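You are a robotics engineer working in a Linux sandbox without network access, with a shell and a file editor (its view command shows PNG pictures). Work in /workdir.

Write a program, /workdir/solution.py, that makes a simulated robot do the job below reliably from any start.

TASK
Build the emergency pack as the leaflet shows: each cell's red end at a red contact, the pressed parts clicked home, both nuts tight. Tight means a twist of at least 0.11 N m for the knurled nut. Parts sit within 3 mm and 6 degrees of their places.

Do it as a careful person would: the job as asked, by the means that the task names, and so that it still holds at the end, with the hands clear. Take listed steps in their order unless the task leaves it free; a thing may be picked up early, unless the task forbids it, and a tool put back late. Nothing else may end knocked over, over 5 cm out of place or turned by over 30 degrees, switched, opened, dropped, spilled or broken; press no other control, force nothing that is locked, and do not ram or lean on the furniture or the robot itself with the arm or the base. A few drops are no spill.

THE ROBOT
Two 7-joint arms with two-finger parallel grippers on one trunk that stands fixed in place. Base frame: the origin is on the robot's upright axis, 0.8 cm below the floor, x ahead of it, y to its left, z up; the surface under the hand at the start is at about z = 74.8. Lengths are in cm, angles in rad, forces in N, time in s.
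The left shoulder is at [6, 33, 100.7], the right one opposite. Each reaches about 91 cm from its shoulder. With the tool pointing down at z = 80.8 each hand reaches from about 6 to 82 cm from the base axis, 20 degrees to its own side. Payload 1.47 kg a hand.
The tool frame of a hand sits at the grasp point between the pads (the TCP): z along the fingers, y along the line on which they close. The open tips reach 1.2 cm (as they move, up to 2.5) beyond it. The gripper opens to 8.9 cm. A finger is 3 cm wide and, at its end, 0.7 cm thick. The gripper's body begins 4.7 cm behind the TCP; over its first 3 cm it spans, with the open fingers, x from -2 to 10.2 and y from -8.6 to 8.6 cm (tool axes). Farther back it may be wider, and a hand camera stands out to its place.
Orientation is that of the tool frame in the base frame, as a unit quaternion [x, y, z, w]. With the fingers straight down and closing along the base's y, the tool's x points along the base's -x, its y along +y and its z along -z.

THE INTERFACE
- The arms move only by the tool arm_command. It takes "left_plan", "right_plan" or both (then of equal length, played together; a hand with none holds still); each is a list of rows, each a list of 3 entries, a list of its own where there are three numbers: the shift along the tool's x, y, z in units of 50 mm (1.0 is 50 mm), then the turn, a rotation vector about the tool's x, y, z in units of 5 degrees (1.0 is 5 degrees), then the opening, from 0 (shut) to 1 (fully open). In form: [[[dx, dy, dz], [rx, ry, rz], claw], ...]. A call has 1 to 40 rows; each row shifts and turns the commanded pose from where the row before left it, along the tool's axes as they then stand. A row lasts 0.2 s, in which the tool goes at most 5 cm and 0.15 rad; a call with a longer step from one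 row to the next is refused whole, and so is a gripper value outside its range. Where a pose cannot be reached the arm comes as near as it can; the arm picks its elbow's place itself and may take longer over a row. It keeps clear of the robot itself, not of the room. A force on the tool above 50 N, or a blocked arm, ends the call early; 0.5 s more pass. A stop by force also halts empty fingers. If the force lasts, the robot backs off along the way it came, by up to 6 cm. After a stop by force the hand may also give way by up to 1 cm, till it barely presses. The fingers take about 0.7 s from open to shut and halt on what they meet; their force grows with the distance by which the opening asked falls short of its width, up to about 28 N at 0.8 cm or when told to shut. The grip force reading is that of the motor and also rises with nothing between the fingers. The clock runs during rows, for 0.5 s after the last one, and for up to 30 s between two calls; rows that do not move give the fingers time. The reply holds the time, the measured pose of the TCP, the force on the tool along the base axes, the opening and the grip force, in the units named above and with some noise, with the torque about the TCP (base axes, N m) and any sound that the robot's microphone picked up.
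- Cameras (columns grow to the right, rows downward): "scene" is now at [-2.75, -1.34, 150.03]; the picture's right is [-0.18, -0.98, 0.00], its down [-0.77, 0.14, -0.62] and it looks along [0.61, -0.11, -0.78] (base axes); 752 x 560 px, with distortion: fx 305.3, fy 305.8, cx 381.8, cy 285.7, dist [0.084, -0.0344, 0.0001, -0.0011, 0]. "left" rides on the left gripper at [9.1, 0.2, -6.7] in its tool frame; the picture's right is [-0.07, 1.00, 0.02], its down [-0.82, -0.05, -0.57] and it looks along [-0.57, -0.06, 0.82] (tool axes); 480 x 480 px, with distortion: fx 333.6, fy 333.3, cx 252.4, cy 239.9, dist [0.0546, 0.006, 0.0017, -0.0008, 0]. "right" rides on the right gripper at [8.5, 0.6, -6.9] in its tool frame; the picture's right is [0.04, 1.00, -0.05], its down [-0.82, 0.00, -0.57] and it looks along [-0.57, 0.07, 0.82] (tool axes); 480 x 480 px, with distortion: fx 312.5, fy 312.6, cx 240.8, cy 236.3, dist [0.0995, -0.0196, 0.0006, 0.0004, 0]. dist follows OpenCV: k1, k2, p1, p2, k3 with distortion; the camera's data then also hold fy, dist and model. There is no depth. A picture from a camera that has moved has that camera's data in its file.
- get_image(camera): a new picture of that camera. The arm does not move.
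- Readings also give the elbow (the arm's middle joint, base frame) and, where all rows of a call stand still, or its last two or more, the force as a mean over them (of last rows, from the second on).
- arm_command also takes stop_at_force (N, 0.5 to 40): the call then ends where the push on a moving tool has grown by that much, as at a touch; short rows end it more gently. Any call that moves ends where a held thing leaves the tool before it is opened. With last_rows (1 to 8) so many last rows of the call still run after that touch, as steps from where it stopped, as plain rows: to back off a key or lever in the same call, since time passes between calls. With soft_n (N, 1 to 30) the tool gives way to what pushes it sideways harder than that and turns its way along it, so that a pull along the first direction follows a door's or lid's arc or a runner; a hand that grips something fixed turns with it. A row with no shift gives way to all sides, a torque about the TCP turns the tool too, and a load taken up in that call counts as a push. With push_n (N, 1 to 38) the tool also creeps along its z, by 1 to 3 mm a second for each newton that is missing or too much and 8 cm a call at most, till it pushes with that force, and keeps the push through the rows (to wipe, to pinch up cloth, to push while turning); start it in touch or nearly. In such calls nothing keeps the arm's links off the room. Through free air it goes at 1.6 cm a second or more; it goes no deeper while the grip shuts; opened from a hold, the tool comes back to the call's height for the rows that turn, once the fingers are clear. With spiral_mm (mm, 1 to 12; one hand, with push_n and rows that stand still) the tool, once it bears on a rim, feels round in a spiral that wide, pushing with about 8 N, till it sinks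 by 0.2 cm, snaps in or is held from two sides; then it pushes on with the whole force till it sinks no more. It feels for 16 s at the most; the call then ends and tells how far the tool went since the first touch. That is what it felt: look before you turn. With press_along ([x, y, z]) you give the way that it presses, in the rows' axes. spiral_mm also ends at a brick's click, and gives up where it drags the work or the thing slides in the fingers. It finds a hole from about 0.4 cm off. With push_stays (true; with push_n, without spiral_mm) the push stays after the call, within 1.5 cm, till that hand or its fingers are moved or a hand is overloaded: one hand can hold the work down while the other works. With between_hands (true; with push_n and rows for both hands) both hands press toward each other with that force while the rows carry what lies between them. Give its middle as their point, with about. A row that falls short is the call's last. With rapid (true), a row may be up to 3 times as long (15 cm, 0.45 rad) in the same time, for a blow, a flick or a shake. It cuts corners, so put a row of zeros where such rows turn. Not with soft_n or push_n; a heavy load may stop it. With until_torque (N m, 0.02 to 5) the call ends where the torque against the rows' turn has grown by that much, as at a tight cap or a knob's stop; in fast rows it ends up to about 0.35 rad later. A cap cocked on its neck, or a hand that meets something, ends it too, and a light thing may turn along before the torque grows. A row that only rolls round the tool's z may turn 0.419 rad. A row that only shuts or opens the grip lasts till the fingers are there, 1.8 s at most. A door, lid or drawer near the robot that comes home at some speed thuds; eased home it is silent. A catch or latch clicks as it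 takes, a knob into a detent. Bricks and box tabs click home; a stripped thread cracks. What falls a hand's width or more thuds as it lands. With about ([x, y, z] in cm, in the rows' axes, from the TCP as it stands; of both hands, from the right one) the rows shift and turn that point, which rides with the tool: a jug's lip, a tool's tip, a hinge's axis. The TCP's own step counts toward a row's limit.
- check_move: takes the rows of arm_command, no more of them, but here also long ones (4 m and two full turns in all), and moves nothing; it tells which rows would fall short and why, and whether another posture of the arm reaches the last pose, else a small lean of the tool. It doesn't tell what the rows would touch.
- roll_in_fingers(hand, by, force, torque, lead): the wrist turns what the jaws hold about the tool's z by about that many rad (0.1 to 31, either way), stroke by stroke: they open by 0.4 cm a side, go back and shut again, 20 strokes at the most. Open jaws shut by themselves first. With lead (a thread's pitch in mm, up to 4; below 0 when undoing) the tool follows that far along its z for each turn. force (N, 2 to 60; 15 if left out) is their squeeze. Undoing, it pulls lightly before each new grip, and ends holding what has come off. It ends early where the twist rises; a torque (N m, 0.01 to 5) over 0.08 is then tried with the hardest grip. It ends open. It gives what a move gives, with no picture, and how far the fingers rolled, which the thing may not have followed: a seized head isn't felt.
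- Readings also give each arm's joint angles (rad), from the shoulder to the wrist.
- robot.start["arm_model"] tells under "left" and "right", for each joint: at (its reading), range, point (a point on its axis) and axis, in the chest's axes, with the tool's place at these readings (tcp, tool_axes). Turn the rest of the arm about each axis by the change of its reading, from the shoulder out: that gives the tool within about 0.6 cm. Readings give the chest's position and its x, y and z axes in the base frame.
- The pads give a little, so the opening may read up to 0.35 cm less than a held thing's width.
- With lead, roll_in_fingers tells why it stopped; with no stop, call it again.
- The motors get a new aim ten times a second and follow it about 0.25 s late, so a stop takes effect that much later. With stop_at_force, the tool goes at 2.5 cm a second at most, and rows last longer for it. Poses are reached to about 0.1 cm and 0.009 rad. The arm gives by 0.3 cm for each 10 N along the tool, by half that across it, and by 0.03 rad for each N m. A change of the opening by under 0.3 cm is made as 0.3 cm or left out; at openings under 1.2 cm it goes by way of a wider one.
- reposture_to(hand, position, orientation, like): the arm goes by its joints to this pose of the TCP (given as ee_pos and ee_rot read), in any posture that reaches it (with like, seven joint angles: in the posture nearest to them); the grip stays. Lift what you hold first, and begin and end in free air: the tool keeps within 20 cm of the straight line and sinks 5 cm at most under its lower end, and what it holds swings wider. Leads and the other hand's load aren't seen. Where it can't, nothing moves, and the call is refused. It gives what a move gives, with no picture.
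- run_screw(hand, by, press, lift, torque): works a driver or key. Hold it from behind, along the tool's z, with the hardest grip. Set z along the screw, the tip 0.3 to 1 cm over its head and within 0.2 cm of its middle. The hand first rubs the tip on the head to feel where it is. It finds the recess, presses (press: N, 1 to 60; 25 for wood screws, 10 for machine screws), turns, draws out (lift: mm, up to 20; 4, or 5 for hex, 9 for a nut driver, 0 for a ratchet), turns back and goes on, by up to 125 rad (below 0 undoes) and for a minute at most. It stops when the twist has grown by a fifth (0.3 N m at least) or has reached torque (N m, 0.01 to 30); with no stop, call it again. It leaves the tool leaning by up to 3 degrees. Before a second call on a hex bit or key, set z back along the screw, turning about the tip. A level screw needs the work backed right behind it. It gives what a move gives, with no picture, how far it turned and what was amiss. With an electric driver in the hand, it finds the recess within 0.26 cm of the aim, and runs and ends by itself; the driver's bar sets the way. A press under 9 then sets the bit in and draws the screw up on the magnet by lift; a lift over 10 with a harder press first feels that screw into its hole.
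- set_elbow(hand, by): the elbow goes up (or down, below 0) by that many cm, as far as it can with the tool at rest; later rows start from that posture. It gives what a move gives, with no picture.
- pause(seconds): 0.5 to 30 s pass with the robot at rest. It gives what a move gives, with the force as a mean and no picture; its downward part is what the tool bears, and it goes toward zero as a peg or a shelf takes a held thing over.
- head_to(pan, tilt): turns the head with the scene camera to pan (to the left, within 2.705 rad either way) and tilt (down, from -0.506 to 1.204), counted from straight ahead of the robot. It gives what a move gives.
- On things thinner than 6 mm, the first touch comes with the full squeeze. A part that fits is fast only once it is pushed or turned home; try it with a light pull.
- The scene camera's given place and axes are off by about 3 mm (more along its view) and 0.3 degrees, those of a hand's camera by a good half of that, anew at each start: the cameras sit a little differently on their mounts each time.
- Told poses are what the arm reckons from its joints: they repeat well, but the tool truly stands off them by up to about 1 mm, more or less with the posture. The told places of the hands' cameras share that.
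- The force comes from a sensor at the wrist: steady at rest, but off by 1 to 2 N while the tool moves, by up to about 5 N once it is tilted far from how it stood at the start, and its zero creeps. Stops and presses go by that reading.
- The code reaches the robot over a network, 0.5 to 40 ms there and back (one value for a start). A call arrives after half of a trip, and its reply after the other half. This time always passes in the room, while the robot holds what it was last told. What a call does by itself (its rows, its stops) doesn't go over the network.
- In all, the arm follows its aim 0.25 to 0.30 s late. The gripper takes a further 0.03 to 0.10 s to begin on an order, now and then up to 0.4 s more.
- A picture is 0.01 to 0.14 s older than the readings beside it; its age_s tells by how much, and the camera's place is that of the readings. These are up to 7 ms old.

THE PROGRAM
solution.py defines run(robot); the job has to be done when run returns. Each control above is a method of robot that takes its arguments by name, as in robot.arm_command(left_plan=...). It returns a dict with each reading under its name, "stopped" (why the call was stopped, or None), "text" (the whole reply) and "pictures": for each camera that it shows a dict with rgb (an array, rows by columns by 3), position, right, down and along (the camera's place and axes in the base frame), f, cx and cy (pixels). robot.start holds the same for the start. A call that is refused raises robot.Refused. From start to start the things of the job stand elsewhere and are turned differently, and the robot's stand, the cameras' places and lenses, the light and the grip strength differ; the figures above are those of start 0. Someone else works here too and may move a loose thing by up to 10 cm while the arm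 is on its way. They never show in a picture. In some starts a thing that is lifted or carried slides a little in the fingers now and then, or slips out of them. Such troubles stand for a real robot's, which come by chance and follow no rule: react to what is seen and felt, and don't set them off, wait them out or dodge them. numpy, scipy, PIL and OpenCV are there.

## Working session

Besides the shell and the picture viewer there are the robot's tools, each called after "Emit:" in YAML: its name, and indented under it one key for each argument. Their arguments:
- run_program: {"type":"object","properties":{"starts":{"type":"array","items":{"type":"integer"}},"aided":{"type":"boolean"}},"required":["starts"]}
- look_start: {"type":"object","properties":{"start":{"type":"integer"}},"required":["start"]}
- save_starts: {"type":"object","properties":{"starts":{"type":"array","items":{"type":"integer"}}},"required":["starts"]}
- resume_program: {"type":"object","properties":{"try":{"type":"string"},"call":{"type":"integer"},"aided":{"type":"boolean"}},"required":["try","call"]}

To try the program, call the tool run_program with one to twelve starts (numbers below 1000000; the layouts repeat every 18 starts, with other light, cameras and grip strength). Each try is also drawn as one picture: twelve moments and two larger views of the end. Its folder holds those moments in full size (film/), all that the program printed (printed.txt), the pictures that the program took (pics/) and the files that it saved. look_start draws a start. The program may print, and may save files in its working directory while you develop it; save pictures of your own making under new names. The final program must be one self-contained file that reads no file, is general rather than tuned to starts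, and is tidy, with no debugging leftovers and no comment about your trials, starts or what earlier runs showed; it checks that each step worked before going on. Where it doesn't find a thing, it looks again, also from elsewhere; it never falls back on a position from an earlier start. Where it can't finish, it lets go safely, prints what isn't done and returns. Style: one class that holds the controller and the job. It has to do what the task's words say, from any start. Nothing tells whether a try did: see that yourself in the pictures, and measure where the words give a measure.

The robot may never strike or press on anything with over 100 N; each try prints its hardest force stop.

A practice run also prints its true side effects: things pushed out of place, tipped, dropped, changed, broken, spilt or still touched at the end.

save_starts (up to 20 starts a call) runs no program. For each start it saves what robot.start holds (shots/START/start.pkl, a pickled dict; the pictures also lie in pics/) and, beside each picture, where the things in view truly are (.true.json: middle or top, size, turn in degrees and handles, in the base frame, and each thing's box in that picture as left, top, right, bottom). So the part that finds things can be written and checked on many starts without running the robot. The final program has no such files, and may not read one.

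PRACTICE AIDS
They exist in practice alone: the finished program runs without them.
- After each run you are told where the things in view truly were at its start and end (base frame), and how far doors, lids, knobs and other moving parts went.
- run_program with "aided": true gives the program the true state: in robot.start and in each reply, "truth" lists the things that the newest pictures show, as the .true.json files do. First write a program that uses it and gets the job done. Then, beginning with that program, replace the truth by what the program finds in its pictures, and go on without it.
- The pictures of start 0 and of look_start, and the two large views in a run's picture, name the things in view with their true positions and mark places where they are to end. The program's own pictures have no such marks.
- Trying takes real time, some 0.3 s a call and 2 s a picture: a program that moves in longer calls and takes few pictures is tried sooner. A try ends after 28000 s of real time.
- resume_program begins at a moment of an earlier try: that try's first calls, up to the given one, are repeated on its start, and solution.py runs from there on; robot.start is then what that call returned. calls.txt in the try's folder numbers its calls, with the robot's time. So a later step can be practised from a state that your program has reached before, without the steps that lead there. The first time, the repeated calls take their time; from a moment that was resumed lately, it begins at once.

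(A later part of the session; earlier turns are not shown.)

```bash
cd /workdir && cat src/b_move.py src/d_plan.py
```

```text
    def __init__(self, robot):
        self.robot, self.readings = robot, dict(robot.start)
        self.random = np.random.default_rng(0)
        self.offsets = {hand: np.zeros(3) for hand in HANDS}
        self.arms = {hand: self.make_arm(hand) for hand in HANDS}
        self.table = ROUGH_TABLE_HEIGHT
        self.chassis = self.leaflet = self.tray = None
        self.loose, self.mounted = [], []
        self.tried, self.failed = [], []    # the things and the plans that have come to nothing in this step
        self.clicks = self.overviews = 0

    def make_arm(self, hand):
        start, told = self.robot.start, self.robot.start["arm_model"][hand]
        chest = frame(start["chest position"], squared_up(np.transpose(start["chest axes"])))
        axes = np.array(told["axis"]) @ chest[:3, :3].T
        return Record(angles=np.array(told["at"]), limits=np.transpose(told["range"]),
                      points=carry(chest, told["point"]), axes=axes / norm(axes, axis=1)[:, None],
                      tool=chest @ frame(told["tcp"], squared_up(np.transpose(told["tool_axes"]))),
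                      camera_mount=inv(self.pose(hand)) @ self.camera_pose(start["pictures"][hand]),
                      camera_error=np.eye(4), gains=None, aim=self.pose(hand), claw=1.0, load=None)

    def pose(self, hand):
        return frame(self.readings[f"{hand}_ee_pos"] + self.offsets[hand],
                     Rotation.from_quat(self.readings[f"{hand}_ee_rot"]).as_matrix())

    def opening(self, hand):
        return self.readings[f"{hand}_gripper_width"]

    def force(self, hand):
        return np.array(self.readings[f"{hand}_wrist_force"])

    def joints(self, hand):
        return np.array(self.readings[f"{hand}_joint angles"])

    # ------------------------------------------------------------------------------------------------ reach and room

    def forward(self, hand, posture):
        """The tool's pose in a posture, and a point on the axis of each joint with its direction."""
        arm, moved, points, axes = self.arms[hand], np.eye(4), [], []
        for point, axis, change in zip(arm.points, arm.axes, posture - arm.angles):
            points.append(carry(moved, point))
            axes.append(moved[:3, :3] @ axis)
            spin = rotation(axis * change)
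            moved = moved @ frame(point - spin @ point, spin)
        return moved @ arm.tool, np.array(points), np.array(axes)

    def outward(self, hand, pose):
        """The level line from the shoulder to a pose."""
        return (pose[:3, 3] - self.arms[hand].points[0]) * [1, 1, 0]

    def posture(self, hand, pose, seed=None):
        """Joint angles that reach a pose with the elbow on top and the wrist bent forward, or None."""
        arm, free = self.arms[hand], [0, 1, 3, 4, 5, 6]
        x, y, z = carry(inv(pose @ WRIST), arm.points[0])
        if not 15 < np.hypot(np.hypot(x, y) - WRIST_OFFSET, z) < ARM_LENGTH:
            return None
        if seed is None:
            x, y, _ = self.outward(hand, pose @ WRIST)
            seed = np.array([np.arctan2(y, x) * arm.axes[0, 2], 0.5, 0, 1.8, 0, 1.3, 0])
            tool, _, axes = self.forward(hand, seed)
            seed[6] = np.arctan2(np.cross(tool[:3, 1], pose[:3, 1]) @ axes[6], tool[:3, 1] @ pose[:3, 1])
        posture = seed.copy()
        for _ in range(50):
            tool, points, axes = self.forward(hand, posture)
            miss = np.r_[pose[:3, 3] - tool[:3, 3], 30 * rotation_vector(pose[:3, :3] @ tool[:3, :3].T)]
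            if norm(miss) < 0.02:
                posture = (posture + np.pi) % (2 * np.pi) - np.pi
                leeway = np.min([posture - arm.limits[0], arm.limits[1] - posture])
                return posture if leeway > 0.17 and posture[5] > 0.1 else None
            effect = np.c_[np.cross(axes, tool[:3, 3] - points), 30 * axes][free]
            step = np.linalg.solve(effect @ effect.T + (0.5 + norm(miss)) * np.eye(6), effect @ miss)
            posture[free] += step * min(1, 0.5 / abs(step).max())
            posture[3] = np.clip(posture[3], 0.5, 2.95)
        return None

    def pack_pieces(self):
        return CHASSIS + [(colour, carry(seat, solid)) for name, seat in self.mounted
                          for colour, solid in KINDS[name].model.pieces]

    def obstacles(self, apart_from=None, floor=-0.25, pack=True):
        """All that is in the way, with the table's top taken as that much higher."""
        things = [thing for thing in (*self.loose, self.tray) if thing and thing is not apart_from]
        solids = [carry(thing.pose, solid) for thing in things for _, solid in KINDS[thing.name].model.pieces]
        solids += [carry(self.chassis, solid) for solid in WALLS + [solid for _, solid in self.pack_pieces() if pack]]
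        solids += [rod(9, -40, 6) + arm.points[0] for arm in self.arms.values()]
        return body([*solids, carry(self.leaflet.pose, LEAFLET_ROOM), box(400, 400, 0, self.table + floor)])

    def clearance(self, hand, posture, points, obstacles):
        """The room left round the arm and round these points of the tool's frame."""
        tool, joints, _ = self.forward(hand, posture)
        links = np.array([joints[3], (joints[3] + joints[5]) / 2, joints[5], carry(tool, (0, 0, -24)), joints[6]])
        return min(distance(obstacles, carry(tool, points)).min(), (distance(obstacles, links) - LINK_RADII).min())

    # -------------------------------------------------------------------------------------------------------- moving

    def order(self, hand, aim, control, /, **arguments):
        """Calls a control that takes the hand to its aim; returns why it stopped short, if it did."""
        arm, reply = self.arms[hand], control(**arguments)
        self.readings.update(reply)
        self.clicks += any(line.startswith("heard") and "snap" in line for line in reply["text"].splitlines())
        arm.aim = self.pose(hand) if reply["stopped"] or aim is None else aim
        fallen = "left the tool" in (reply["stopped"] or "")
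        if arm.load and (fallen or self.opening(hand) < 0.6):
            plan, arm.load = arm.load, None
            self.forget(plan.thing)
            if not fallen or KINDS[plan.thing.name].model.length < 3:    # it may be caught behind the pads
                self.rise(hand, 2)
                self.set_down(plan, plan.source, plan.source)
            raise RuntimeError("it slipped out of the fingers")
        return reply["stopped"]

    def forget(self, thing):
        self.loose = [other for other in self.loose if other is not thing]

    def play(self, hand, aim, step, still, **options):
        """Rows along the straight line to the aim, then some that stand still."""
        arm = self.arms[hand]
        way, twist = carry(inv(arm.aim), aim[:3, 3]), rotation_vector(arm.aim[:3, :3].T @ aim[:3, :3])
        count = min(int(max(norm(way) / step, norm(twist) / 0.13)) + 1, 40 - still)
        rows = [[(way @ rotation(twist * k / count) / count / 5).tolist(), (np.degrees(twist) / count / 5).tolist(),
                 arm.claw] for k in range(count)] + [[[0, 0, 0], [0, 0, 0], arm.claw]] * still
        return self.order(hand, aim, self.robot.arm_command, **{f"{hand}_plan": rows}, **options)

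    def glide(self, hand, aim, step=2.0, still=0):
        if stopped := self.play(hand, aim, step, still):
            raise RuntimeError(stopped)

    def feel(self, hand, aim, step=0.1, force=3):
        """Moves gently toward the aim; tells whether something was touched on the way."""
        arm = self.arms[hand]
        way = aim[:3, 3] - arm.aim[:3, 3]
        touched = self.play(hand, aim, step, 0, stop_at_force=force)
        arm.aim = frame(way * ((arm.aim[:3, 3] - aim[:3, 3]) @ way) / (way @ way + 1e-9)) @ aim
        return bool(touched)

    def set_fingers(self, hand, opening):
        self.arms[hand].claw = min(float(opening) / FULL_OPENING, 1.0)
        self.glide(hand, self.arms[hand].aim, still=1)

    def swing(self, hand, posture, stride=1.1):
        """Goes to a posture by legs along the straight way of the joints; a load is carried slowly."""
        here = self.joints(hand)
        slowly = self.arms[hand].load and min(here[5], posture[5]) > 0.45
        count = int(abs(posture - here)[:6].max() / (0.35 if slowly else stride)) + 1
        for leg in np.linspace(here, posture, max(count, int(abs(posture - here)[6] / 2.5) + 1) + 1)[1:]:
            aim = self.forward(hand, leg)[0]
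            if slowly or stride < 0.1:
                self.glide(hand, aim, step=2.5)
                continue
            try:
                if stopped := self.order(hand, aim, self.robot.reposture_to, hand=hand, like=leg.tolist(),
                                         position=(aim[:3, 3] - self.offsets[hand]).tolist(),
                                         orientation=Rotation.from_matrix(aim[:3, :3]).as_quat().tolist()):
                    raise RuntimeError(stopped)
            except self.robot.Refused:
                self.swing(hand, leg, stride / 4)

    def free_air(self, hand):
        """A measure of the room that a posture leaves round the arm and its load, above anything that lies loose."""
        load, points = self.arms[hand].load, hand_points(round(self.opening(hand), 1))[::2]
        if load:
            points = np.r_[points, carry(inv(load.grip), KINDS[load.thing.name].model.points[:200])]
        obstacles = self.obstacles(load and load.thing, floor=3.2)
        return lambda posture: self.clearance(hand, posture, points, obstacles)

    def route(self, hand, goal, heights):
        """Postures for a clear way from above the hand to above the goal, at the lowest height that has one."""
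        room = self.free_air(hand)
        for height, tuck in product(heights, (False, True)):
            ends = []
            for pose, seed in ((self.arms[hand].aim, self.joints(hand)), (goal, self.posture(hand, goal))):
                rise = max(self.table + height - pose[2, 3], 0)
                ends.append(self.posture(hand, frame(rise * (UP - self.outward(hand, pose) / 300)) @ pose, seed))
            if any(end is None for end in ends) or (tuck and not height):
                continue
            stations = [ends[0], *(np.r_[end[0], TUCKED, end[6]] for end in ends if tuck), ends[1]]
            least = min(1.0, room(ends[0]) - 0.05, room(ends[1]) - 0.05)
            if all(room(posture) > least for a, b in zip(stations, stations[1:])
                   for posture in np.linspace(a, b, int(abs(b - a) @ (20, 20, 10, 15, 8, 8, 4)) + 2)):
                return stations
        raise RuntimeError("there is no clear way for the arm")

    def travel(self, hand, goal):
        """Takes one hand to a pose in free air, after the other has made room."""
        other = OTHER[hand]
        if goal is not PARKED[hand] and not near(self.arms[other].aim, PARKED[other], 3, 10):
            self.travel(other, PARKED[other])
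        if self.leaflet is None:
            self.swing(hand, self.posture(hand, goal))
        else:
            short = near(self.arms[hand].aim, goal, 9, 20)
            first, *stations = self.route(hand, goal, (0, 11, 15, 21, 29)[not short:])
            if not near(self.arms[hand].aim, self.forward(hand, first)[0], 0.5, 2):
                self.glide(hand, self.forward(hand, first)[0])
            straight = short and near(self.forward(hand, stations[0])[0], goal, 0.5, 2)
            if not straight or abs(stations[0] - first).max() >= 0.6:
                for posture in stations:
                    self.swing(hand, posture)
        self.glide(hand, goal, still=2)
        if not near(self.pose(hand), goal, 0.8, 4):
            self.arms[hand].aim = self.pose(hand)
            raise RuntimeError("the arm did not get there")

    # ------------------------------------------------------------------------------------------------------ planning

    def stance(self, hand, tool, width, gape, obstacles):
        """The posture for a grip of that width, if the hand can come down there with its fingers that much wider."""
        points = np.r_[hand_points(round(width + gape, 1)), hand_points(round(width + 0.5, 1))]
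        posture = self.posture(hand, tool) if distance(obstacles, carry(tool, points)).min() > 0.15 else None
        if posture is None or self.posture(hand, above(tool, HOVER + 1), posture) is None:
            return None
        return posture if self.clearance(hand, posture, points[:1], obstacles) > 0.15 else None

    def failed_twice(self, hand, tool):
        """Whether taking a thing with the hand about there has come to nothing twice in this step."""
        return sum(plan.hand == hand and near(plan.source @ plan.grip, tool, 3, 20) for plan in self.failed) > 1

    def seat_grips(self, thing, seat):
        """The grips from above with which a thing can be put in its seat, each with its hand and posture there."""
        kind, goal, obstacles = KINDS[thing.name], self.chassis @ seat, self.obstacles(thing, pack=False)
        reach = {hand: norm(self.outward(hand, goal)) for hand in HANDS}
        for hand, side in product([hand for hand in HANDS if reach[hand] <= max(69, min(reach.values()))], (0, 180)):
            grip = top_grip(kind, side)
            if (posture := self.stance(hand, goal @ grip, kind.size[1], 1, obstacles)) is not None:
                yield hand, grip, posture

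    def plan_mounting(self, thing, seat):
        """How one hand can take a thing from above straight to its seat, or None."""
        kind, obstacles, plans = KINDS[thing.name], self.obstacles(thing), []
        if angle(thing.pose[:3, 2], UP) > 2 or thing.pose[2, 3] > self.table + 1.6:
            return None
        spins = range(0, 360, kind.repeats or 30)
        for (hand, grip, end), spin, gape in product(self.seat_grips(thing, seat), spins, GAPES):
            source = thing.pose @ turn("z", spin)
            start = self.stance(hand, source @ grip, kind.size[1], gape, obstacles)
            if start is not None and not self.failed_twice(hand, source @ grip):
                cost = (abs(start - end).max() + 3 * min(abs(start - self.joints(hand)).max(), 0.7) - 3 * gape
                        + 0.15 * norm(self.outward(hand, self.chassis @ seat)))
                plans.append(Record(thing=thing, hand=hand, source=source, grip=grip, width=kind.size[1], gape=gape,
                                    seat=seat, cost=cost))
        return min(plans, key=lambda plan: plan.cost, default=None)

    @staticmethod
    def pad_place(heights, floor):
        """Where on the pads the middle of a part is held best, as across, depth from the tips and firmness.

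        heights: for each lean of the tool in which the part is on the table, how high its middle is then.
        """
        across, depth = np.linspace(-1.5, 1.5, 61), 0.6
        for lean, height in heights.items():
            sine, cosine = -np.sin(np.radians(lean)), np.cos(np.radians(lean))
            depth = np.minimum(depth, (height - floor - 1.55 * abs(sine) + across * sine) / cosine)
        firmness = np.minimum(depth, 1.55 - abs(across)) - 0.01 * abs(across)
        return across[firmness.argmax()], depth[firmness.argmax()], firmness.max()

    @staticmethod
    def needs_relay(thing):
        """Whether a thing lies overturned and is too long for one hand to tip it upright."""
        return bool(KINDS[thing.name].size[0] > FULL_OPENING and thing.pose[2, 2] < 0.7)

    def grips(self, thing):
        """Ways to hold a thing to carry it, or to roll it a quarter turn toward upright, each with its cost.

        A thing that leans is taken with the hand leaning like it, or else less, so that the pads straighten it.
        """
        kind, relayed = KINDS[thing.name], self.needs_relay(thing)
        low, high = kind.model.points.min(0), kind.model.points.max(0)
        hold, size = (kind.hold, kind.size) if thing.pose[2, 2] > 0.7 else ((low + high) / 2, high - low)
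        level = levelled(thing.pose, hold)
        sources = [level] if near(level, thing.pose, 1, 3, hold) else [thing.pose, level]
        floors, least = (0.12, 0.4, 0.8, 1.1), -0.1
        if relayed:
            sources.insert(1, levelled(thing.pose, hold, 0.5))
            floors, least = (1.1, 1.7, 2.2, 2.7), -1
        for spin, roll in product(np.arange(0, 360, 7.5), (0,) if relayed else (0, -90, 90)):
            local = inv(stand(level, hold) @ turn("z", spin)) @ level
            skew = 0 if kind.repeats == 0 and abs(level[2, 2]) > 0.5 else abs((spin + 45) % 90 - 45)
            (length, width, _), gain = abs(local[:3, :3]) @ size, (turn("y", roll) @ local)[2, 2] - local[2, 2]
            if width > 7 or (roll and gain < 0.5) or (skew and (roll or relayed)):
                continue
            heights = {tilt: -lowest(kind.model, turn("y", tilt) @ local) for tilt in (0, TIPPING * roll)}
            slides = (0, -0.17, 0.17, -0.33, 0.33)[relayed:] if length > 6.4 else (0,)
            for lean, floor in product(LEANS, floors):
                across, depth, firmness = self.pad_place({lean + tilt: heights[tilt] for tilt in heights}, floor)
                if abs(lean + TIPPING * roll) > max(LEANS) + 1 or firmness < least:
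                    continue
                grip = inv(local) @ turn("y", lean) @ DOWN @ shift(-across, 0, depth - tip_depth(width))
                cost = abs(lean) / 100 + np.sqrt(skew) / 6 + floor / 10 - firmness - 2 * gain
                for (rank, source), slide, gape in product(enumerate(sources), slides, GAPES):
                    camera_in_way = relayed and level[2, 2] > -0.5 and slide * grip[0, 0] < 0
                    yield Record(thing=thing, source=source, local=local, grip=shift(slide * kind.size[0]) @ grip,
                                 width=width, gape=gape, roll=roll, seat=None, way=(spin, lean, slide, rank),
                                 cost=cost + 0.3 * rank + abs(slide) - 0.4 * gape + camera_in_way)

    def free_spots(self, thing, seat):
        """Places on the table with room round them and in straight reach of a hand that also reaches the seat."""
        hand = min(HANDS, key=lambda hand: norm(self.outward(hand, self.chassis @ seat)))
        spots = carry(self.chassis, list(product(range(-30, 31, 3), range(-28, -5, 3), [0])))
        spots[:, 2] = self.table
        room = distance(self.obstacles(thing, floor=-9), spots + 0.3 * UP) - KINDS[thing.name].size.min() / 2
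        reach = norm((spots - self.arms[hand].points[0])[:, :2], axis=1)
        cost = norm(spots[:, :2] - (46, 0), axis=1) - 5 * np.minimum(room, 6) + self.random.uniform(0, 4, len(spots))
        return [spots[k] for k in np.argsort(cost) if room[k] > 2.5 and 38 < reach[k] < 67]

    def plan_moving(self, thing, seat):
        """How a hand can put a thing on a free spot, tipping it toward upright on the way if it can, or None."""
        shape, obstacles, spots = KINDS[thing.name].model, self.obstacles(thing), self.free_spots(thing, seat)
        plans, ruled_out = [Record(**vars(grip), hand=hand) for grip in self.grips(thing) for hand in HANDS], set()
        for plan in plans:
            there = np.allclose(self.arms[plan.hand].aim[:3, :3], (plan.source @ plan.grip)[:3, :3], atol=0.12)
            plan.cost += 0.001 * norm(self.outward(plan.hand, plan.source)) - 0.15 * there
        for plan in sorted(plans, key=lambda plan: plan.cost):
            tool, open_hand = plan.source @ plan.grip, hand_points(round(plan.width + plan.gape, 1))
            way = plan.hand, plan.way
            if way in ruled_out or self.failed_twice(plan.hand, tool) or self.posture(plan.hand, tool) is None:
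                ruled_out.add(way)
            elif distance(shape.body, carry(plan.grip, open_hand)).min() > 0.1:
                start = self.stance(plan.hand, tool, plan.width, plan.gape, obstacles)
                if start is not None and any(self.plan_landing(plan, start, spot, obstacles) for spot in spots[:25]):
                    return plan
        return None

    def plan_landing(self, plan, start, spot, obstacles):
        """Adds to a plan the poses in which the thing is let go and comes to rest at the spot, if it can be."""
        kind, things, options = KINDS[plan.thing.name], self.obstacles(plan.thing, floor=-9), []
        for yaw in range(0, 360, 30):
            goal, result = (self.resting(kind, frame(spot) @ turn("z", yaw) @ turn("y", tilt) @ plan.local)
                            for tilt in (TIPPING * plan.roll, plan.roll))
            if (room := distance(things, carry(goal, kind.model.points[:100])).min()) > 2:
                end = self.stance(plan.hand, goal @ plan.grip, plan.width, GAPES[0], obstacles)
                options += [] if end is None else [(norm(end - start) - 0.5 * min(room, 5), goal, result)]
        if options:
            _, plan.goal, plan.result = min(options, key=lambda option: option[0])
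        return bool(options)

    def can_approach(self, hand, tool, thing):
        """Whether there is a clear way between where a hand is parked and a grip on a thing in the air."""
        there, back = self.posture(hand, tool), self.posture(hand, tool @ WITHDRAWN)
        if there is None or back is None or abs(there - back).max() > 0.8:
            return False
        points, obstacles = hand_points(FULL_OPENING)[::2], self.obstacles(floor=3.2)
        return (self.clearance(hand, there, points, self.obstacles(thing, floor=3.2)) > 2
                and all(self.clearance(hand, posture, points, obstacles) > 2
                        for posture in np.linspace(back, self.posture(hand, PARKED[hand]), 25)))

    def plan_relay(self, plan, seat):
        """How the other hand can take the held thing over by its top, in the air, and stand it on a free spot."""
        thing, kind, hand, relays = plan.thing, KINDS[plan.thing.name], OTHER[plan.hand], []
        giver = body([carry(plan.grip, solid) for solid in fingers(plan.width + GAPES[0]) + PALM])
        grips = [shift(x) @ top_grip(kind, yaw) for x in (-8, -3, 3, 8) for yaw in (0, 180)]
        grips = [grip for grip in grips if distance(giver, carry(grip, hand_points(kind.size[1] + GAPES[0]))).min() > 1]
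        for grip, meeting in product(grips, MEETINGS):
            tools = {plan.hand: meeting @ plan.grip, hand: meeting @ grip}
            facing = min(tools["right"][1, 2], -tools["left"][1, 2])
            if facing > 0.2 and (posture := self.posture(plan.hand, tools[plan.hand])) is not None:
                cost = abs(posture - self.joints(plan.hand)).max() + abs(grip[0, 3]) - 9 * facing
                relays.append(Record(thing=thing, hand=hand, grip=grip, width=kind.size[1], roll=0, meeting=meeting,
                                     local=frame(-kind.hold), cost=cost))
        spots, obstacles = self.free_spots(thing, seat)[:25], self.obstacles(thing)
        for relay in sorted(relays, key=lambda relay: relay.cost):
            thing.pose = relay.meeting
            if all(self.can_approach(side.hand, relay.meeting @ side.grip, thing) for side in (relay, plan)):
                start = self.posture(hand, relay.meeting @ relay.grip)
                if any(self.plan_landing(relay, start, spot, obstacles) for spot in spots):
                    relay.source = relay.goal
                    return relay
        raise RuntimeError("the hands cannot meet to turn it over")

    def plan_clearing(self, thing, seat, place, possible):
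        """How to move off the loose part near a place that keeps something from being possible, or None."""
        def gap(other):
            return distance(KINDS[other.name].model.body, carry(inv(other.pose) @ place, [UP]))[0]

        loose = self.loose
        others = sorted((other for other in loose if other is not thing), key=gap)
        for count in range(min(3, len(others)) + 1):
            self.loose = others[count:]
            found, self.loose = possible(), loose
            if found:
                return self.plan_moving(others[count - 1], seat) if count else None
        return None

    def plan(self, thing, seat):
        """The next move on a thing's way to its seat."""
        plan = (self.plan_mounting(thing, seat)
                or self.plan_clearing(thing, seat, self.chassis @ seat, lambda: any(self.seat_grips(thing, seat)))
                or self.plan_moving(thing, seat)
                or self.plan_clearing(thing, seat, thing.pose, lambda: self.plan_moving(thing, seat)))
        if plan is None:
            self.failed = []
            self.forget(thing)
            raise RuntimeError("no hand can take it where it lies")
        return plan

    def resting(self, kind, pose):
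        return shift(z=self.table - lowest(kind.model, pose)) @ pose
```

```bash
cd /workdir && cat src/c_see.py; cat dev/harness.py dev/hood.py dev/seat.py; cat t34.py
```

```text
    # ------------------------------------------------------------------------------------------------------ pictures

    def look(self, hand):
        return self.make_view(hand, self.robot.get_image(camera=hand)["pictures"][hand])

    @staticmethod
    def camera_pose(picture):
        return frame(picture["position"], squared_up(np.array([picture[k] for k in ("right", "down", "along")]).T))

    def make_view(self, hand, picture):
        """A picture with its camera, the pixels that the fingers leave free, and its colour maps."""
        arm, told = self.arms[hand], frame(self.offsets[hand]) @ self.camera_pose(picture)
        view = Record(hand=hand, picture=picture, told=told, camera=told @ arm.camera_error,
                      tool=told @ inv(arm.camera_mount), opening=self.opening(hand),
                      focal=np.array([picture["f"], picture["fy"]]), centre=np.array([picture["cx"], picture["cy"]]),
                      lens=np.array(picture["dist"], float),
                      image=cv2.GaussianBlur(picture["rgb"].astype(np.float32), (0, 0), 0.6))
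        view.free = np.zeros(view.image.shape[:2], bool)
        view.free[3:-3, 3:-3] = True
        for finger in fingers(view.opening):
            view.free &= ~self.shadow(view, carry(view.tool, finger), 4)
        if arm.gains is None:
            table = [(x, y, ROUGH_TABLE_HEIGHT) for x in range(34, 64) for y in range(-44, 45)]
            row, column = self.pixels(view, table)
            arm.gains = TABLE_RGB / np.median(view.image[row, column][view.free[row, column]], axis=0)
        view.colours = self.colour_maps(view.image * arm.gains + 2)
        return view

    @staticmethod
    def colour_maps(image):
        """How much each pixel is of each colour, in per cent."""
        def chroma(rgb):
            return (rgb @ np.array([1, -0.5 + 0.866j, -0.5 - 0.866j], np.complex64)) / rgb.max(-1)

        tint, brightness = chroma(image), image.mean(2)
        hue, strength, unlike_table = np.degrees(np.angle(tint)), abs(tint), abs(tint - chroma(TABLE_RGB))
        brightness /= np.percentile(brightness[unlike_table <= max(0.05, np.percentile(unlike_table, 5))], 60)
        maps = []
        for name, (middle, spread) in HUES.items():
            off_hue = abs((hue - middle + 180) % 360 - 180)
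            vivid = ramp(strength, 0.22, 0.3) if name == "green" else ramp(strength, 0.13, 0.25)
            maps.append(vivid * np.interp(off_hue, (spread, 1.75 * spread, 1.75 * spread + 7), (1, 0.75, 0)))
        grey = ramp(unlike_table, 0.05, 0.11) * ramp(strength, 0.27, 0.2)
        dark = ramp(brightness, 0.65, 0.45) * ramp(strength, 0.45, 0.35)
        white, black = grey * ramp(brightness, 0.55, 0.85), np.maximum(grey * ramp(brightness, 1.3, 1.05), dark)
        return np.dstack([(100 * share).astype(np.int8) for share in (*maps, white, black)])

    @staticmethod
    def project(view, points):
        local = (np.asarray(points, float) - view.camera[:3, 3]) @ view.camera[:3, :3]
        x, y = (np.clip(local[..., k] / np.maximum(local[..., 2], 0.1), -20, 20) for k in (0, 1))
        k1, k2, p1, p2, k3 = view.lens
        r = np.minimum(x * x + y * y, 1.5)
        scale = 1 + r * (k1 + r * (k2 + r * k3)) + 2 * (p1 * y + p2 * x)
        return np.stack([x * scale + p2 * r, y * scale + p1 * r], axis=-1) * view.focal + view.centre

    def pixels(self, view, points):
        """Rows and columns of points; what is out of sight falls on the border."""
        at = np.clip(self.project(view, points) + 0.5, 0, np.array(view.free.shape[::-1]) - 1).astype(int)
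        return at[..., 1], at[..., 0]

    @staticmethod
    def sample(image, at):
        at = at.astype(np.float32)
        return cv2.remap(image, at[..., 0], at[..., 1], cv2.INTER_LINEAR, borderMode=cv2.BORDER_REPLICATE)

    def shadow(self, view, solid, border):
        """The pixels that a solid covers, grown or shrunk by a border."""
        hull = cv2.convexHull(np.round(self.project(view, wire([solid], 1))).astype(np.int32))
        mask = cv2.fillConvexPoly(np.zeros(view.free.shape, np.uint8), hull, 1)
        return cv2.polylines(mask, [hull], True, int(border > 0), 2 * abs(border)) > 0

    def past(self, view, name, pose):
        """A copy of the view without the pixels that a thing hides."""
        shadows = [self.shadow(view, carry(pose, solid), 5) for _, solid in KINDS[name].model.pieces]
        return Record(**{**vars(view), "free": view.free & ~np.any(shadows, axis=0)})

    def without(self, views, pose, pieces):
        """Copies of the views in which the colours of these pieces, and those like them, are unknown at a pose."""
        copies = []
        for view in views:
            kept = np.ones(view.colours.shape, bool)
            for colour, solid in pieces:
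                kept[self.shadow(view, carry(pose, solid), -3)] = True
                kept[self.shadow(view, carry(pose, solid), 3)] &= [name not in KINDRED[colour] for name in COLOURS]
            copies.append(Record(**{**vars(view), "colours": np.where(kept, view.colours, np.int8(UNKNOWN))}))
        return copies

    def find_edges(self, view, points, steps, reach):
        """For each edge sample: pixels to the likeliest edge across it, its weight, and pixels per cm of shift."""
        at = self.project(view, points)
        along = self.project(view, points + steps / 2) - self.project(view, points - steps / 2)
        length = norm(along, axis=1) + 1e-9
        across = along[:, ::-1] * [1, -1] / length[:, None]
        offsets = np.arange(-reach - 1, reach + 1.1, 0.5)
        line = at[:, None] + offsets[:, None] * across[:, None]
        profile = sum(self.sample(view.image, line + k * along[:, None] / 3) for k in (-1, 0, 1)) / 3
        slope = norm(profile[:, 2:] - profile[:, :-2], axis=2)
        before, here, after, offsets = slope[:, :-2], slope[:, 1:-1], slope[:, 2:], offsets[2:-2]
        peaks = np.where((here >= before) & (here > after), np.sqrt(here) / (1 + (1.2 * offsets / reach) ** 2), 0)
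        best = np.arange(len(points)), peaks.argmax(1)
        found = peaks[best] > 0
        fraction = 0.25 * (after - before)[best] / np.maximum((2 * here - before - after)[best], 1e-3)
        share = np.minimum(length, 6) / 6
        gain = np.stack([((self.project(view, points + 0.01 * axis) - at) * across).sum(1) for axis in np.eye(3)], 1)
        return Record(offset=offsets[best[1]] + fraction * found, share=share, across=across, gain=gain / 0.01,
                      weight=share * found * ramp(here[best], 2, 8))

    @staticmethod
    def finger_edges(view):
        """Samples along the edges of the finger pads that a hand's camera sees."""
        lines = [((-1.1, 0.008, -0.17), (1.1, 0.008, -0.17), 12), ((-1.463, 0.008, -3.2), (-1.463, 0.008, -0.5), 16),
                 ((1.491, 0.37, -0.179), (1.491, 0.63, -0.179), 5), ((1.579, 0.705, -1.2), (1.579, 0.705, -0.4), 8)]
        steps = np.concatenate([np.tile(np.subtract(b, a) / n, (n, 1)) for a, b, n in lines])
        points = np.concatenate([np.linspace(a, b, n, endpoint=False) for a, b, n in lines]) + steps / 2
        points += (0, view.opening / 2, tip_depth(view.opening))
        mirror = [1, -1, 1]
        return carry(view.tool, np.r_[points, points * mirror]), np.r_[steps, steps * mirror] @ view.tool[:3, :3].T

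    def calibrate(self, hand, views):
        """Finds how the camera truly sits on the hand, from where it sees the fingers."""
        first = views[0]
        points, steps = self.finger_edges(first)
        across = self.find_edges(first, points, steps, 2).across
        grey = cv2.GaussianBlur(np.log(first.image.mean(2) + 10), (0, 0), 1.5)
        slopes = np.dstack([cv2.Sobel(grey, -1, 1, 0), cv2.Sobel(grey, -1, 0, 1)])
        shifts = np.array(list(product(np.arange(-0.6, 0.61, 0.06), repeat=3)))
        seen = self.sample(slopes, self.project(first, points - (shifts @ first.camera[:3, :3].T)[:, None]))
        error = np.r_[shifts[abs((seen * across).sum(2)).sum(1).argmax()], 0, 0, 0]
        prior = np.repeat([0.17, np.radians(0.17)], 3) ** -2
        for reach in (4, 3, 2, 2, 2):
            matrix, vector = np.diag(prior), -prior * error
            for view in views:
                view.camera = view.told @ frame(error[:3], rotation(error[3:]))
                points, steps = self.finger_edges(view)
                edges, axes = self.find_edges(view, points, steps, reach), view.camera[:3, :3]
                inside = (abs(self.project(view, points) - view.centre) < view.centre.min() - 15).all(1)
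                weight = inside * edges.weight / (1 + (4 * edges.offset / reach) ** 2) / 0.2 ** 2
                effect = -np.c_[edges.gain @ axes, np.cross(points - view.camera[:3, 3], edges.gain) @ axes]
                matrix += effect.T @ (effect * weight[:, None])
                vector += effect.T @ (weight * edges.offset)
            error = error + np.linalg.solve(matrix, vector)
        self.arms[hand].camera_error = frame(error[:3], rotation(error[3:]))

    # ------------------------------------------------------------------------------------------------ finding things

    def model_edges(self, shape, pose, view, reach):
        """The edges found near those that the view should show of a model, or None if it shows none."""
        eye = carry(inv(pose), view.camera[:3, 3])
        a, b = (((eye - shape.points) * normals).sum(1) > 0 for normals in shape.normals)
        shown = np.flatnonzero(((a != b) | (a & shape.sharp)) & view.free[self.pixels(view, carry(pose, shape.points))])
        shown = shown[~hidden(shape.body, shape.points[shown], eye)]
        if not len(shown):
            return None
        points = carry(pose, shape.points[shown])
        edges = self.find_edges(view, points, shape.steps[shown] @ pose[:3, :3].T, reach)
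        edges.points = points
        return edges

    def refine(self, shape, pose, views, slack, axes=np.eye(3), expected=None, reaches=(5, 4, 3, 2, 2)):
        """Fits a pose to the edges in the views; also returns the share of the model's edges that they bear out.

        slack: how far it may lie from the expected pose along (cm) and about (degrees) the given axes.
        """
        expected = pose if expected is None else expected
        prior = np.r_[slack[:3], np.radians(slack[3:])] ** -2
        for reach in reaches:
            pivot = carry(pose, shape.middle)
            back = np.r_[(carry(expected, shape.middle) - pivot) @ axes,
                         rotation_vector(expected[:3, :3] @ pose[:3, :3].T) @ axes]
            matrix, vector, met, total = np.diag(prior), prior * back, 0, 1
            for edges in filter(None, (self.model_edges(shape, pose, view, reach) for view in views)):
                weight = edges.weight / (1 + (3 * edges.offset / reach) ** 2) ** 2 / 0.5 ** 2
                effect = np.c_[edges.gain @ axes, np.cross(edges.points - pivot, edges.gain) @ axes]
                matrix += effect.T @ (effect * weight[:, None])
                vector += effect.T @ (weight * edges.offset)
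                met += edges.weight @ ramp(abs(edges.offset), 1.5, 0.5)
                total += edges.share.sum()
            step = np.linalg.solve(matrix, vector)
            pose = frame(pivot + axes @ step[:3], rotation(axes @ step[3:])) @ frame(-pivot) @ pose
        return pose, met / total

    def refine_widely(self, shape, expected, views, slack):
        """The best of the fits that begin round the expected pose."""
        return max((self.refine(shape, expected @ shift(x, y), views, slack, expected=expected)
                    for x, y in product((0, -0.22, 0.22), repeat=2)), key=lambda fit: fit[1])

    def outline_scores(self, shape, poses, views, inset):
        """For each pose: how well the model's colours lie inside its outline and not outside it, from 0 to 1."""
        if len(poses) > 200:
            return np.concatenate([self.outline_scores(shape, half, views, inset) for half in np.array_split(poses, 2)])
        points, channel = shape.points[shape.few], shape.channel[shape.few]
        a, b = (normals[shape.few] for normals in shape.normals)
        outward = (a + b) * (np.minimum(inset, 1.2 * shape.margin[shape.few]) / norm(a + b, axis=1))[:, None]
        groups, group = np.unique(channel, return_inverse=True)
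        gain, seen, whole = np.zeros((3, len(poses) * len(groups)))
        for view in views:
            shown = np.flatnonzero((abs(self.project(view, poses[:, :3, 3]) - view.centre) < 1.7 * view.centre).all(1))
            axes, places = poses[shown, :3, :3], poses[shown, :3, 3]
            eyes = np.einsum("nji,nj->ni", axes, view.camera[:3, 3] - places)
            n, m = np.nonzero((eyes @ a.T > (points * a).sum(1)) != (eyes @ b.T > (points * b).sum(1)))
            inner, outer = (self.pixels(view, np.einsum("nij,nj->ni", axes[n], rim[m]) + places[n])
                            for rim in (points - outward, points + outward))
            free = view.free[inner] & view.free[outer]
            contrast = view.colours[(*inner, channel[m])] - view.colours[(*outer, channel[m])]
            slot = shown[n] * len(groups) + group[m]
            gain += np.bincount(slot, contrast * free, len(gain)) / 100
            seen += np.bincount(slot, free, len(gain))
            whole = np.maximum(whole, np.bincount(slot, None, len(gain)))
        return (gain / np.maximum(seen, 0.5 * whole + 1)).reshape(len(poses), -1).mean(1)

    def area_score(self, shape, pose, views):
        """How well the patch of a model's main colour and its main solid overlap, from 0 to 1."""
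        (colour, solid), shared, whole = shape.pieces[0], 0, 200
        for view in views:
            shares = view.colours[..., COLOURS.index(colour)]
            known = view.free & (shares != UNKNOWN)
            inside, around = (self.shadow(view, carry(pose, solid), border) & known for border in (1, 20))
            shared += shares[inside].sum() / 100
            whole += inside.sum() + shares[around & ~inside].sum() / 100
        return shared / whole

    def mark_score(self, kind, pose, views):
        """Above 0 where the marks that should show at this pose do, below 0 where they are missing."""
        ring = np.array([(np.cos(a), np.sin(a)) for a in np.linspace(0, 2 * np.pi, 16, endpoint=False)])
        gain, total = 0, 0.3
        for (middle, normal, radius, contrast), view in product(kind.marks, views):
            eye = carry(inv(pose), view.camera[:3, 3])
            flat = ring @ np.linalg.svd([normal])[2][1:]
            rings = carry(pose, [middle + 0.6 * radius * flat, middle + 1.45 * radius * flat])
            weight = ramp((eye - middle) @ normal / norm(eye - middle), 0.15, 0.5)
            covered = hidden(kind.model.body, np.add([middle], 0.5 * np.array(normal)), eye)[0]
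            weight *= view.free[self.pixels(view, rings)].all() and not covered
            shades = self.sample(view.image, self.project(view, rings))
            inner, outer = np.log((shades.min(2) if contrast > 0 else shades.max(2)) + 10)
< truncated lines 236-314 >
...e)
            scores = self.outline_scores(shape, others, views, 0.3)
            others = [*others[scores > scores.max() - 0.3],
                      *(shift(x, y) @ thing.pose for x, y in product((-0.15, 0.15), repeat=2))]
            if name == "hood":    # its long sides match as well when it is slid along them
                slid = (self.judge(name, thing.pose @ shift(x), 0, views) for x in np.arange(-9, 9, 0.25))
                others.append(self.best(slid).pose)
            thing = self.best([thing, *(match(pose, thing.raised) for pose in others)])
        return thing

    def find_part(self, name, views, area, enough, belief=None):
        """The best match of a loose part; unless it scores enough as it rests, it may lie askew or on the pack."""
        kind, thing = KINDS[name], self.find(name, views, area, self.table, belief=belief)
        if thing.score > enough:
            return thing
        ground = self.obstacles(belief, floor=0)
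        poses = self.home_in(kind, views, area, self.table + np.arange(0.3, 5), (1, 1, 1.5, 1.5, 1.5, 1), 10)
        fallen = self.best(self.judge(name, *self.refine(kind.model, pose, views, (1, 1, 1, 10, 10, 10)), views)
                           for pose in poses)
        if name == "hood":
            traced = self.trace([thing, fallen, belief or thing], views, ground)
            traced.pose = thing.pose if self.alike(kind, thing.pose, traced.pose, 0.3, 3) else traced.pose
            return traced
        level = levelled(fallen.pose, kind.hold)
        if near(level, fallen.pose, 1, 4) and lowest(kind.model, level) < self.table + 1.6:
            return self.best([thing, self.settle(name, [level], views, self.table, 0.005, belief)])
        borne = abs(distance(ground, carry(fallen.pose, kind.model.points)).min()) < 0.6
        return fallen if borne and fallen.score > thing.score + 0.1 else thing

    def trace(self, things, views, ground):
        """The best match round these for a long thing whose outline is lost against the jig, which has its colour."""
        name, kind = things[0].name, KINDS[things[0].name]

        def gap(pose):
            return distance(ground, carry(pose, kind.model.points[:200])).min()

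        def match(pose):
            pose, support = self.refine(kind.model, shift(z=-gap(pose)) @ pose, views, (1, 1, 1, 10, 10, 10),
                                        reaches=(9, 6, 4, 3, 2, 2))
            thing = self.judge(name, pose, support, views, by_area=True)
            thing.merit += thing.score - 1 - 0.5 * ramp(abs(gap(pose)), 0.2, 0.8)
            return thing

        things = [match(thing.pose) for thing in things]
        for spread in np.geomspace(1.5, 0.25, 600):
            things = sorted(things, key=lambda thing: -thing.merit)[:int(12 * spread)]
            move, twist = self.random.normal(size=(2, 3)) * spread * [(1.5, 1, 1), (0.3, 0.04, 0.04)]
            change = frame(move, rotation(twist)) @ turn("x", self.random.choice((0, 0, 0, 90, 180, 270)))
            things.append(match(self.random.choice(things).pose @ frame(kind.hold) @ change @ frame(-kind.hold)))
        return self.best(things)

    @staticmethod
    def lookalikes(kind, pose):
        """All ways in which a thing could lie with its middle and its edges where they are at this pose."""
        middle = kind.model.pieces[0][1].mean((0, 1))
        return np.array([stand(pose, middle) @ turn("z", yaw) @ rest @ frame(-middle)
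                         for rest in kind.rests for yaw in (0, 90, 180, 270)])

    @staticmethod
    def best(things):
        return max(things, key=lambda thing: thing.merit)

    def judge(self, name, pose, support, views, by_area=False):
        """A thing at a pose, with a score from 0 to 1 for how well the views bear it out."""
        shape, marks = KINDS[name].model, self.mark_score(KINDS[name], pose, views)
        fit = self.area_score(shape, pose, views) if by_area else self.outline_scores(shape, pose[None], views, 0.22)[0]
        score = (fit + support) / 2
        return Record(name=name, pose=pose, score=score, merit=score + 0.2 * marks + 0.04 * pose[2, 2], close_looks=0)


# ======== development harness ========
import pickle, time, os
np.set_printoptions(suppress=True, precision=2, linewidth=200)
TN={'chassis':'pack chassis','board':'charger board','fuse':'plug-in fuse','cell':'battery cell','hood':'long hood','button':'test button','cover':'end cover','nut':'knurled nut'}
def desc(T):
    if T is None: return 'None'
    ax=T[:2,0] if abs(T[2,0])<.7 else T[:2,2]
    return f"({T[0,3]:.2f},{T[1,3]:.2f},{T[2,3]:.2f} yaw {np.degrees(np.arctan2(ax[1],ax[0])):.1f} tilt {angle(T[:3,2],UP):.1f})"
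class Dev(PackBuilder):
    def __init__(s,robot):
        s.f=open('log.txt','w'); s.shots=open('shots.pkls','wb'); s.n=0; s.calls=0; s.truth=[]; s.what='survey'; s.t0=time.time(); s.worst=(99,)
        super().__init__(robot)
    def log(s,*a): print(f"{s.calls}/{s.n} t{s.readings.get('t',0):.0f}",*a,file=s.f,flush=True)
    def state(s): return dict(offsets=s.offsets,table=s.table,chassis=s.chassis,leaflet=s.leaflet,tray=s.tray,loose=s.loose,mounted=s.mounted,arms=s.arms,readings={k:v for k,v in s.readings.items() if k not in('pictures','truth')})
    def look(s,hand):
        r=s.robot.get_image(camera=hand); s.calls+=1; s.truth=r.get('truth') or []
        pickle.dump(dict(n=s.n,call=s.calls,what=s.what,hand=hand,pic=r['pictures'][hand],truth=s.truth,state=s.state()),s.shots); s.shots.flush(); s.n+=1
        return s.make_view(hand,r['pictures'][hand])
    def true(s,name,pose):
        ts=[t for t in s.truth if t['name']==TN.get(name,name)]
        if not ts: return 'no truth'
        Q=carry(pose,KINDS[name].model.points); P=(Q.max(0)+Q.min(0))/2; t=min(ts,key=lambda t:norm(t['centre']-P))
        return f"err {np.r_[(P-t['centre'])[:2],Q[:,2].min()-t['foot_top_z'][0]]} tyaw {t['yaw']} ttilt {t['tilt']}"
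    def order(s,hand,aim,control,/,**k):
        s.calls+=1
        try: return super().order(hand,aim,control,**k)
        except s.robot.Refused as e: s.calls-=1; aim=None; s.readings['text']=''; s.log('   | REFUSED',str(e)[:60],bool(s.arms[hand].load),s.joints(hand),np.array(k.get('like',[]))); raise
        finally:
            r=s.readings; extra=[l for l in r['text'].split('\n') if l and not l.startswith(('left_','right_','chest','head pan','t:','left joints','right joints','truth','hardest press','stops so far')) and 'changed by as much' not in l]
            if extra: s.log('   |',' / '.join(extra)[:300],s.force(hand),'w',s.opening(hand),'z %.2f'%s.pose(hand)[2,3])
            if s.leaflet is not None:
                q=s.joints(hand); e=carry(inv(s.chassis),r[hand+'_elbow'])
                if abs(q[2])>.6 or e[0]>47: s.log('   elbow',hand,q,e)
            if aim is not None and not r['stopped'] and s.what!='press' and not near(aim,s.pose(hand),.2,1.5): s.log('   OFF',hand,desc(inv(aim)@s.pose(hand)),s.joints(hand))
    def find_parts(s,views):
        super().find_parts(views); s.log('parts',' '.join(f"{t.name[:5]}{t.score:.2f}{t.pose[:2,3].round()}" for t in s.loose)); pickle.dump(s.state(),open(f'world{s.overviews}.pkl','wb'))
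    def align_hands(s):
        s.what='table'; super().align_hands(); s.log('table %.2f'%s.table,[round(t['foot_top_z'][0]-.6,2) for t in s.truth if t['name']=='pack chassis'],s.offsets['left'])
    def overview(s): s.what='survey'; return super().overview()
    def refine(s,*a,**k): s.last=super().refine(*a,**k); return s.last
    def judge(s,*a,**k): r=super().judge(*a,**k); s.judged=getattr(s,'judged',[])+[r]; return r
    def sight_pack(s,hand,*a,**k):
        old=s.chassis; r=super().sight_pack(hand,*a,**k)
        s.log('  pack',hand,'moved',desc(inv(old)@s.last[0]),'sup %.2f'%s.last[1]); return r
    def inspect(s,plan):
        s.what='inspect '+plan.thing.name; old=plan.thing.pose; s.judged=[]
        try: super().inspect(plan)
        finally: s.log(' inspect',plan.thing.name,plan.hand,desc(plan.thing.pose),'d %.1f'%norm((old-plan.thing.pose)[:3,3]),'sc',np.array([j.score for j in s.judged if j.pose is plan.thing.pose][:1] or [-max([j.score for j in s.judged],default=0)]),s.true(plan.thing.name,plan.thing.pose))
    def take(s,plan):
        s.what='take'; T=plan.source@plan.grip; g=plan.grip
        try: super().take(plan)
        finally: s.log(' take',plan.hand,'mount' if plan.seat is not None else f'move {np.array(plan.way)} roll {plan.roll} to {desc(plan.goal)}','gape',plan.gape,'w %.2f/%.2f'%(s.opening(plan.hand),plan.width),'g',s.readings[plan.hand+'_finger_force'],'off',(inv(g)@plan.grip)[:3,3],s.joints(plan.hand)[3:])
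    def in_hand(s,plan,view,expected):
        r=super().in_hand(plan,view,expected); P=inv(view.tool)@s.last[0]; h=KINDS[plan.thing.name].hold
        s.log('  held',plan.thing.name,'first' if s.what=='take' else 'second',carry(P,h)-carry(expected,h),np.degrees(rotation_vector(P[:3,:3]@expected[:3,:3].T)).round(1),'sup %.2f'%s.last[1],s.true(plan.thing.name,view.tool@inv(plan.grip))); s.what='seat '+plan.thing.name; return r
    def insert(s,plan):
        s.home=s.chassis@plan.seat@plan.grip; s.felt=[]
        try: super().insert(plan)
        finally: s.log('  insert',plan.thing.name,np.array(s.felt)); s.log('  spot',(inv(s.home)@s.arms[plan.hand].aim)[:2,3],(inv(s.home)@s.pose(plan.hand))[:2,3],s.force(plan.hand)@s.home[:3,:3],plan.hand,'%.0f'%plan.grip[0,0]); s.home=None
    def feel(s,hand,aim,*a,**k):
        r=super().feel(hand,aim,*a,**k)
        if getattr(s,'home',None) is not None: s.felt.append(s.pose(hand)[2,3]-s.home[2,3])
        elif r: s.log('   touch %.2f above aim'%(s.pose(hand)[2,3]-aim[2,3]),s.force(hand))
        return r
    def glide(s,hand,*a,**k):
        super().glide(hand,*a,**k)
        if s.what=='press': s.forces.append((s.force(hand),s.pose(hand)[2,3]))
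    def press(s,hand,home,most):
        s.what='press'; s.forces=[(s.force(hand),s.pose(hand)[2,3])]; c=s.clicks
        try: super().press(hand,home,most)
        finally: s.what='check'; s.log('  press','click' if s.clicks>c else 'NOCLICK','peak',max((f for f,_ in s.forces),key=lambda f:f[2]),'z',np.array([z-home[2,3] for _,z in s.forces[-4:]]),'end',s.forces[-1][0],'n',len(s.forces))
    def refine_widely(s,*a): s.last=super().refine_widely(*a); return s.last
    def seen_seated(s,plan,*a):
        s.what='check '+plan.thing.name
        try: return super().seen_seated(plan,*a)
        finally: s.log(' seat',plan.thing.name,desc(inv(s.chassis@plan.seat)@s.last[0]),'sup %.2f'%s.last[1],s.true(plan.thing.name,s.chassis@plan.seat))
    def bring_home(s,thing,seat):
        try: super().bring_home(thing,seat)
        except RuntimeError as e: s.log('TROUBLE',thing.name,e); raise
def run(robot):
    b=Dev(robot); b.build(); b.log('end',len(b.mounted),'real %.0f'%(time.time()-b.t0))
class Drop(Dev):
    """lets the hood fall over the pack a few times"""
    drops=0
    def sight_pack(s,hand,hover,*a,**k):
        arm=s.arms[hand]
        if not hasattr(s,'rng'): s.rng=np.random.default_rng(int(s.robot.start['pictures']['left']['rgb'].astype(int).sum())+SALT)
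        if arm.load and arm.load.thing.name=='hood' and s.drops<DROPS:
            plan=arm.load
            d=s.chassis[:3,:3]@s.rng.uniform((-3,-4,0),(3,3,4))
            s.travel(hand,frame(d)@hover@turn('z',s.rng.normal()*10)); s.drops+=1; arm.load=None; s.set_fingers(hand,s.opening(hand)+1); s.forget(plan.thing)
            s.glide(hand,shift(z=3)@arm.aim,still=10); s.what='dropped '+plan.thing.name; s.look(hand)
            s.log('DROP',plan.thing.name,[(carry(inv(s.chassis),t['centre']),t['tilt']) for t in s.truth if t['name']==TN.get(plan.thing.name,plan.thing.name)])
            plan.hand=None; s.failed=[]
            raise RuntimeError('dropped on purpose')
        return super().sight_pack(hand,hover,*a,**k)
    def hand_over(s,plan,relay):
        s.log(' RELAY',plan.hand,relay.meeting[:3,0],relay.grip[0,3]); s.what='relay'
        super().hand_over(plan,relay); s.log(' RELAYED',s.opening(relay.hand)); s.what='take'
    def set_fingers(s,hand,opening):
        super().set_fingers(hand,opening)
        if s.what=='relay' and opening==0: s.log('  both',s.opening(hand),s.force(hand),s.force(OTHER[hand])); s.robot.get_image(camera='scene'); s.calls+=1
    def do_step(s,name,seat):
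        if name=='button': raise RuntimeError('enough')
        super().do_step(name,seat)
SALT,DROPS=0,3
def run(robot):
    b=Drop(robot); b.build(); b.log('end',len(b.mounted),'real %.0f'%(time.time()-b.t0))
class SeatDrop(Drop):
    """also lets each part fall once straight over its seat"""
    done=-1
    def insert(s,plan):
        if s.done<len(s.mounted):
            s.done=len(s.mounted); hand=plan.hand; arm=s.arms[hand]; kind=KINDS[plan.thing.name]
            s.glide(hand,shift(z=kind.lead+s.rng.uniform(0,2))@s.chassis@plan.seat@plan.grip,step=.7)
            arm.load=None; s.set_fingers(hand,s.opening(hand)+1); s.forget(plan.thing)
            s.glide(hand,shift(z=3)@arm.aim,still=5); s.what='dropped '+plan.thing.name; s.look(hand)
            s.log('SEATDROP',plan.thing.name,[(carry(inv(s.chassis@plan.seat),t['centre']),t['tilt']) for t in s.truth if t['name']==TN.get(plan.thing.name,plan.thing.name)])
            plan.hand=None
            raise RuntimeError('d')
        super().insert(plan)
    def do_step(s,name,seat): Dev.do_step(s,name,seat)
SALT,DROPS=0,2
def run(robot):
    import contextlib,traceback
    b=SeatDrop(robot)
    with contextlib.redirect_stdout(b.f):
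        try: b.build()
        except Exception: traceback.print_exc(file=b.f)
    b.log('end',len(b.mounted),'real %.0f'%(time.time()-b.t0)); print(len(b.mounted))
# colour fill and edge support in close views after drops
from dv import *
import os
PROUD={'cell':.55,'nut':.42,'cover':0}
def fill(b,name,pose,V):
    P=KINDS[name].model.pieces
    return V.colours[b.shadow(V,carry(pose,P[0][1]),-1)&V.free][:,[COLOURS.index(c) for c,_ in P if c]].max(1).mean()
out={}
runs=[r for r in sorted(os.listdir('runs')) if r[:3] in('021','032','028','023')]
for run in runs[int(sys.argv[1])::2]:
    for x in shots(run):
        k=len(x['state']['mounted'])
        if not x['what'].startswith(('dropped','check')): continue
        name,seat=STEPS[k]; chk=x['what'][0]=='c'; T=x['state']['chassis']@seat@shift(z=PROUD.get(name,.1)*(not chk)); mid=carry(T,(KINDS[name].model.points.max(0)+KINDS[name].model.points.min(0))/2)
        d=min([norm(t['centre']-mid) for t in x['truth'] if t['name']==TN.get(name,name)],default=9); st='in' if d<.35 else 'near' if d<2.5 else 'out'
        if chk:
            if run[:3]=='032': continue
            st='home'
        b=revive(x); V=getview(x); p,s=b.refine_widely(KINDS[name].model,T,[V],(.3,.3,.03,.1,.1,4))
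        if near(p,T,.3,6): out.setdefault((name,st),[]).append((int(s*100),int(fill(b,name,p,V))))
pickle.dump(out,open(f'/tmp/t34_{sys.argv[1]}.pkl','wb'))
```

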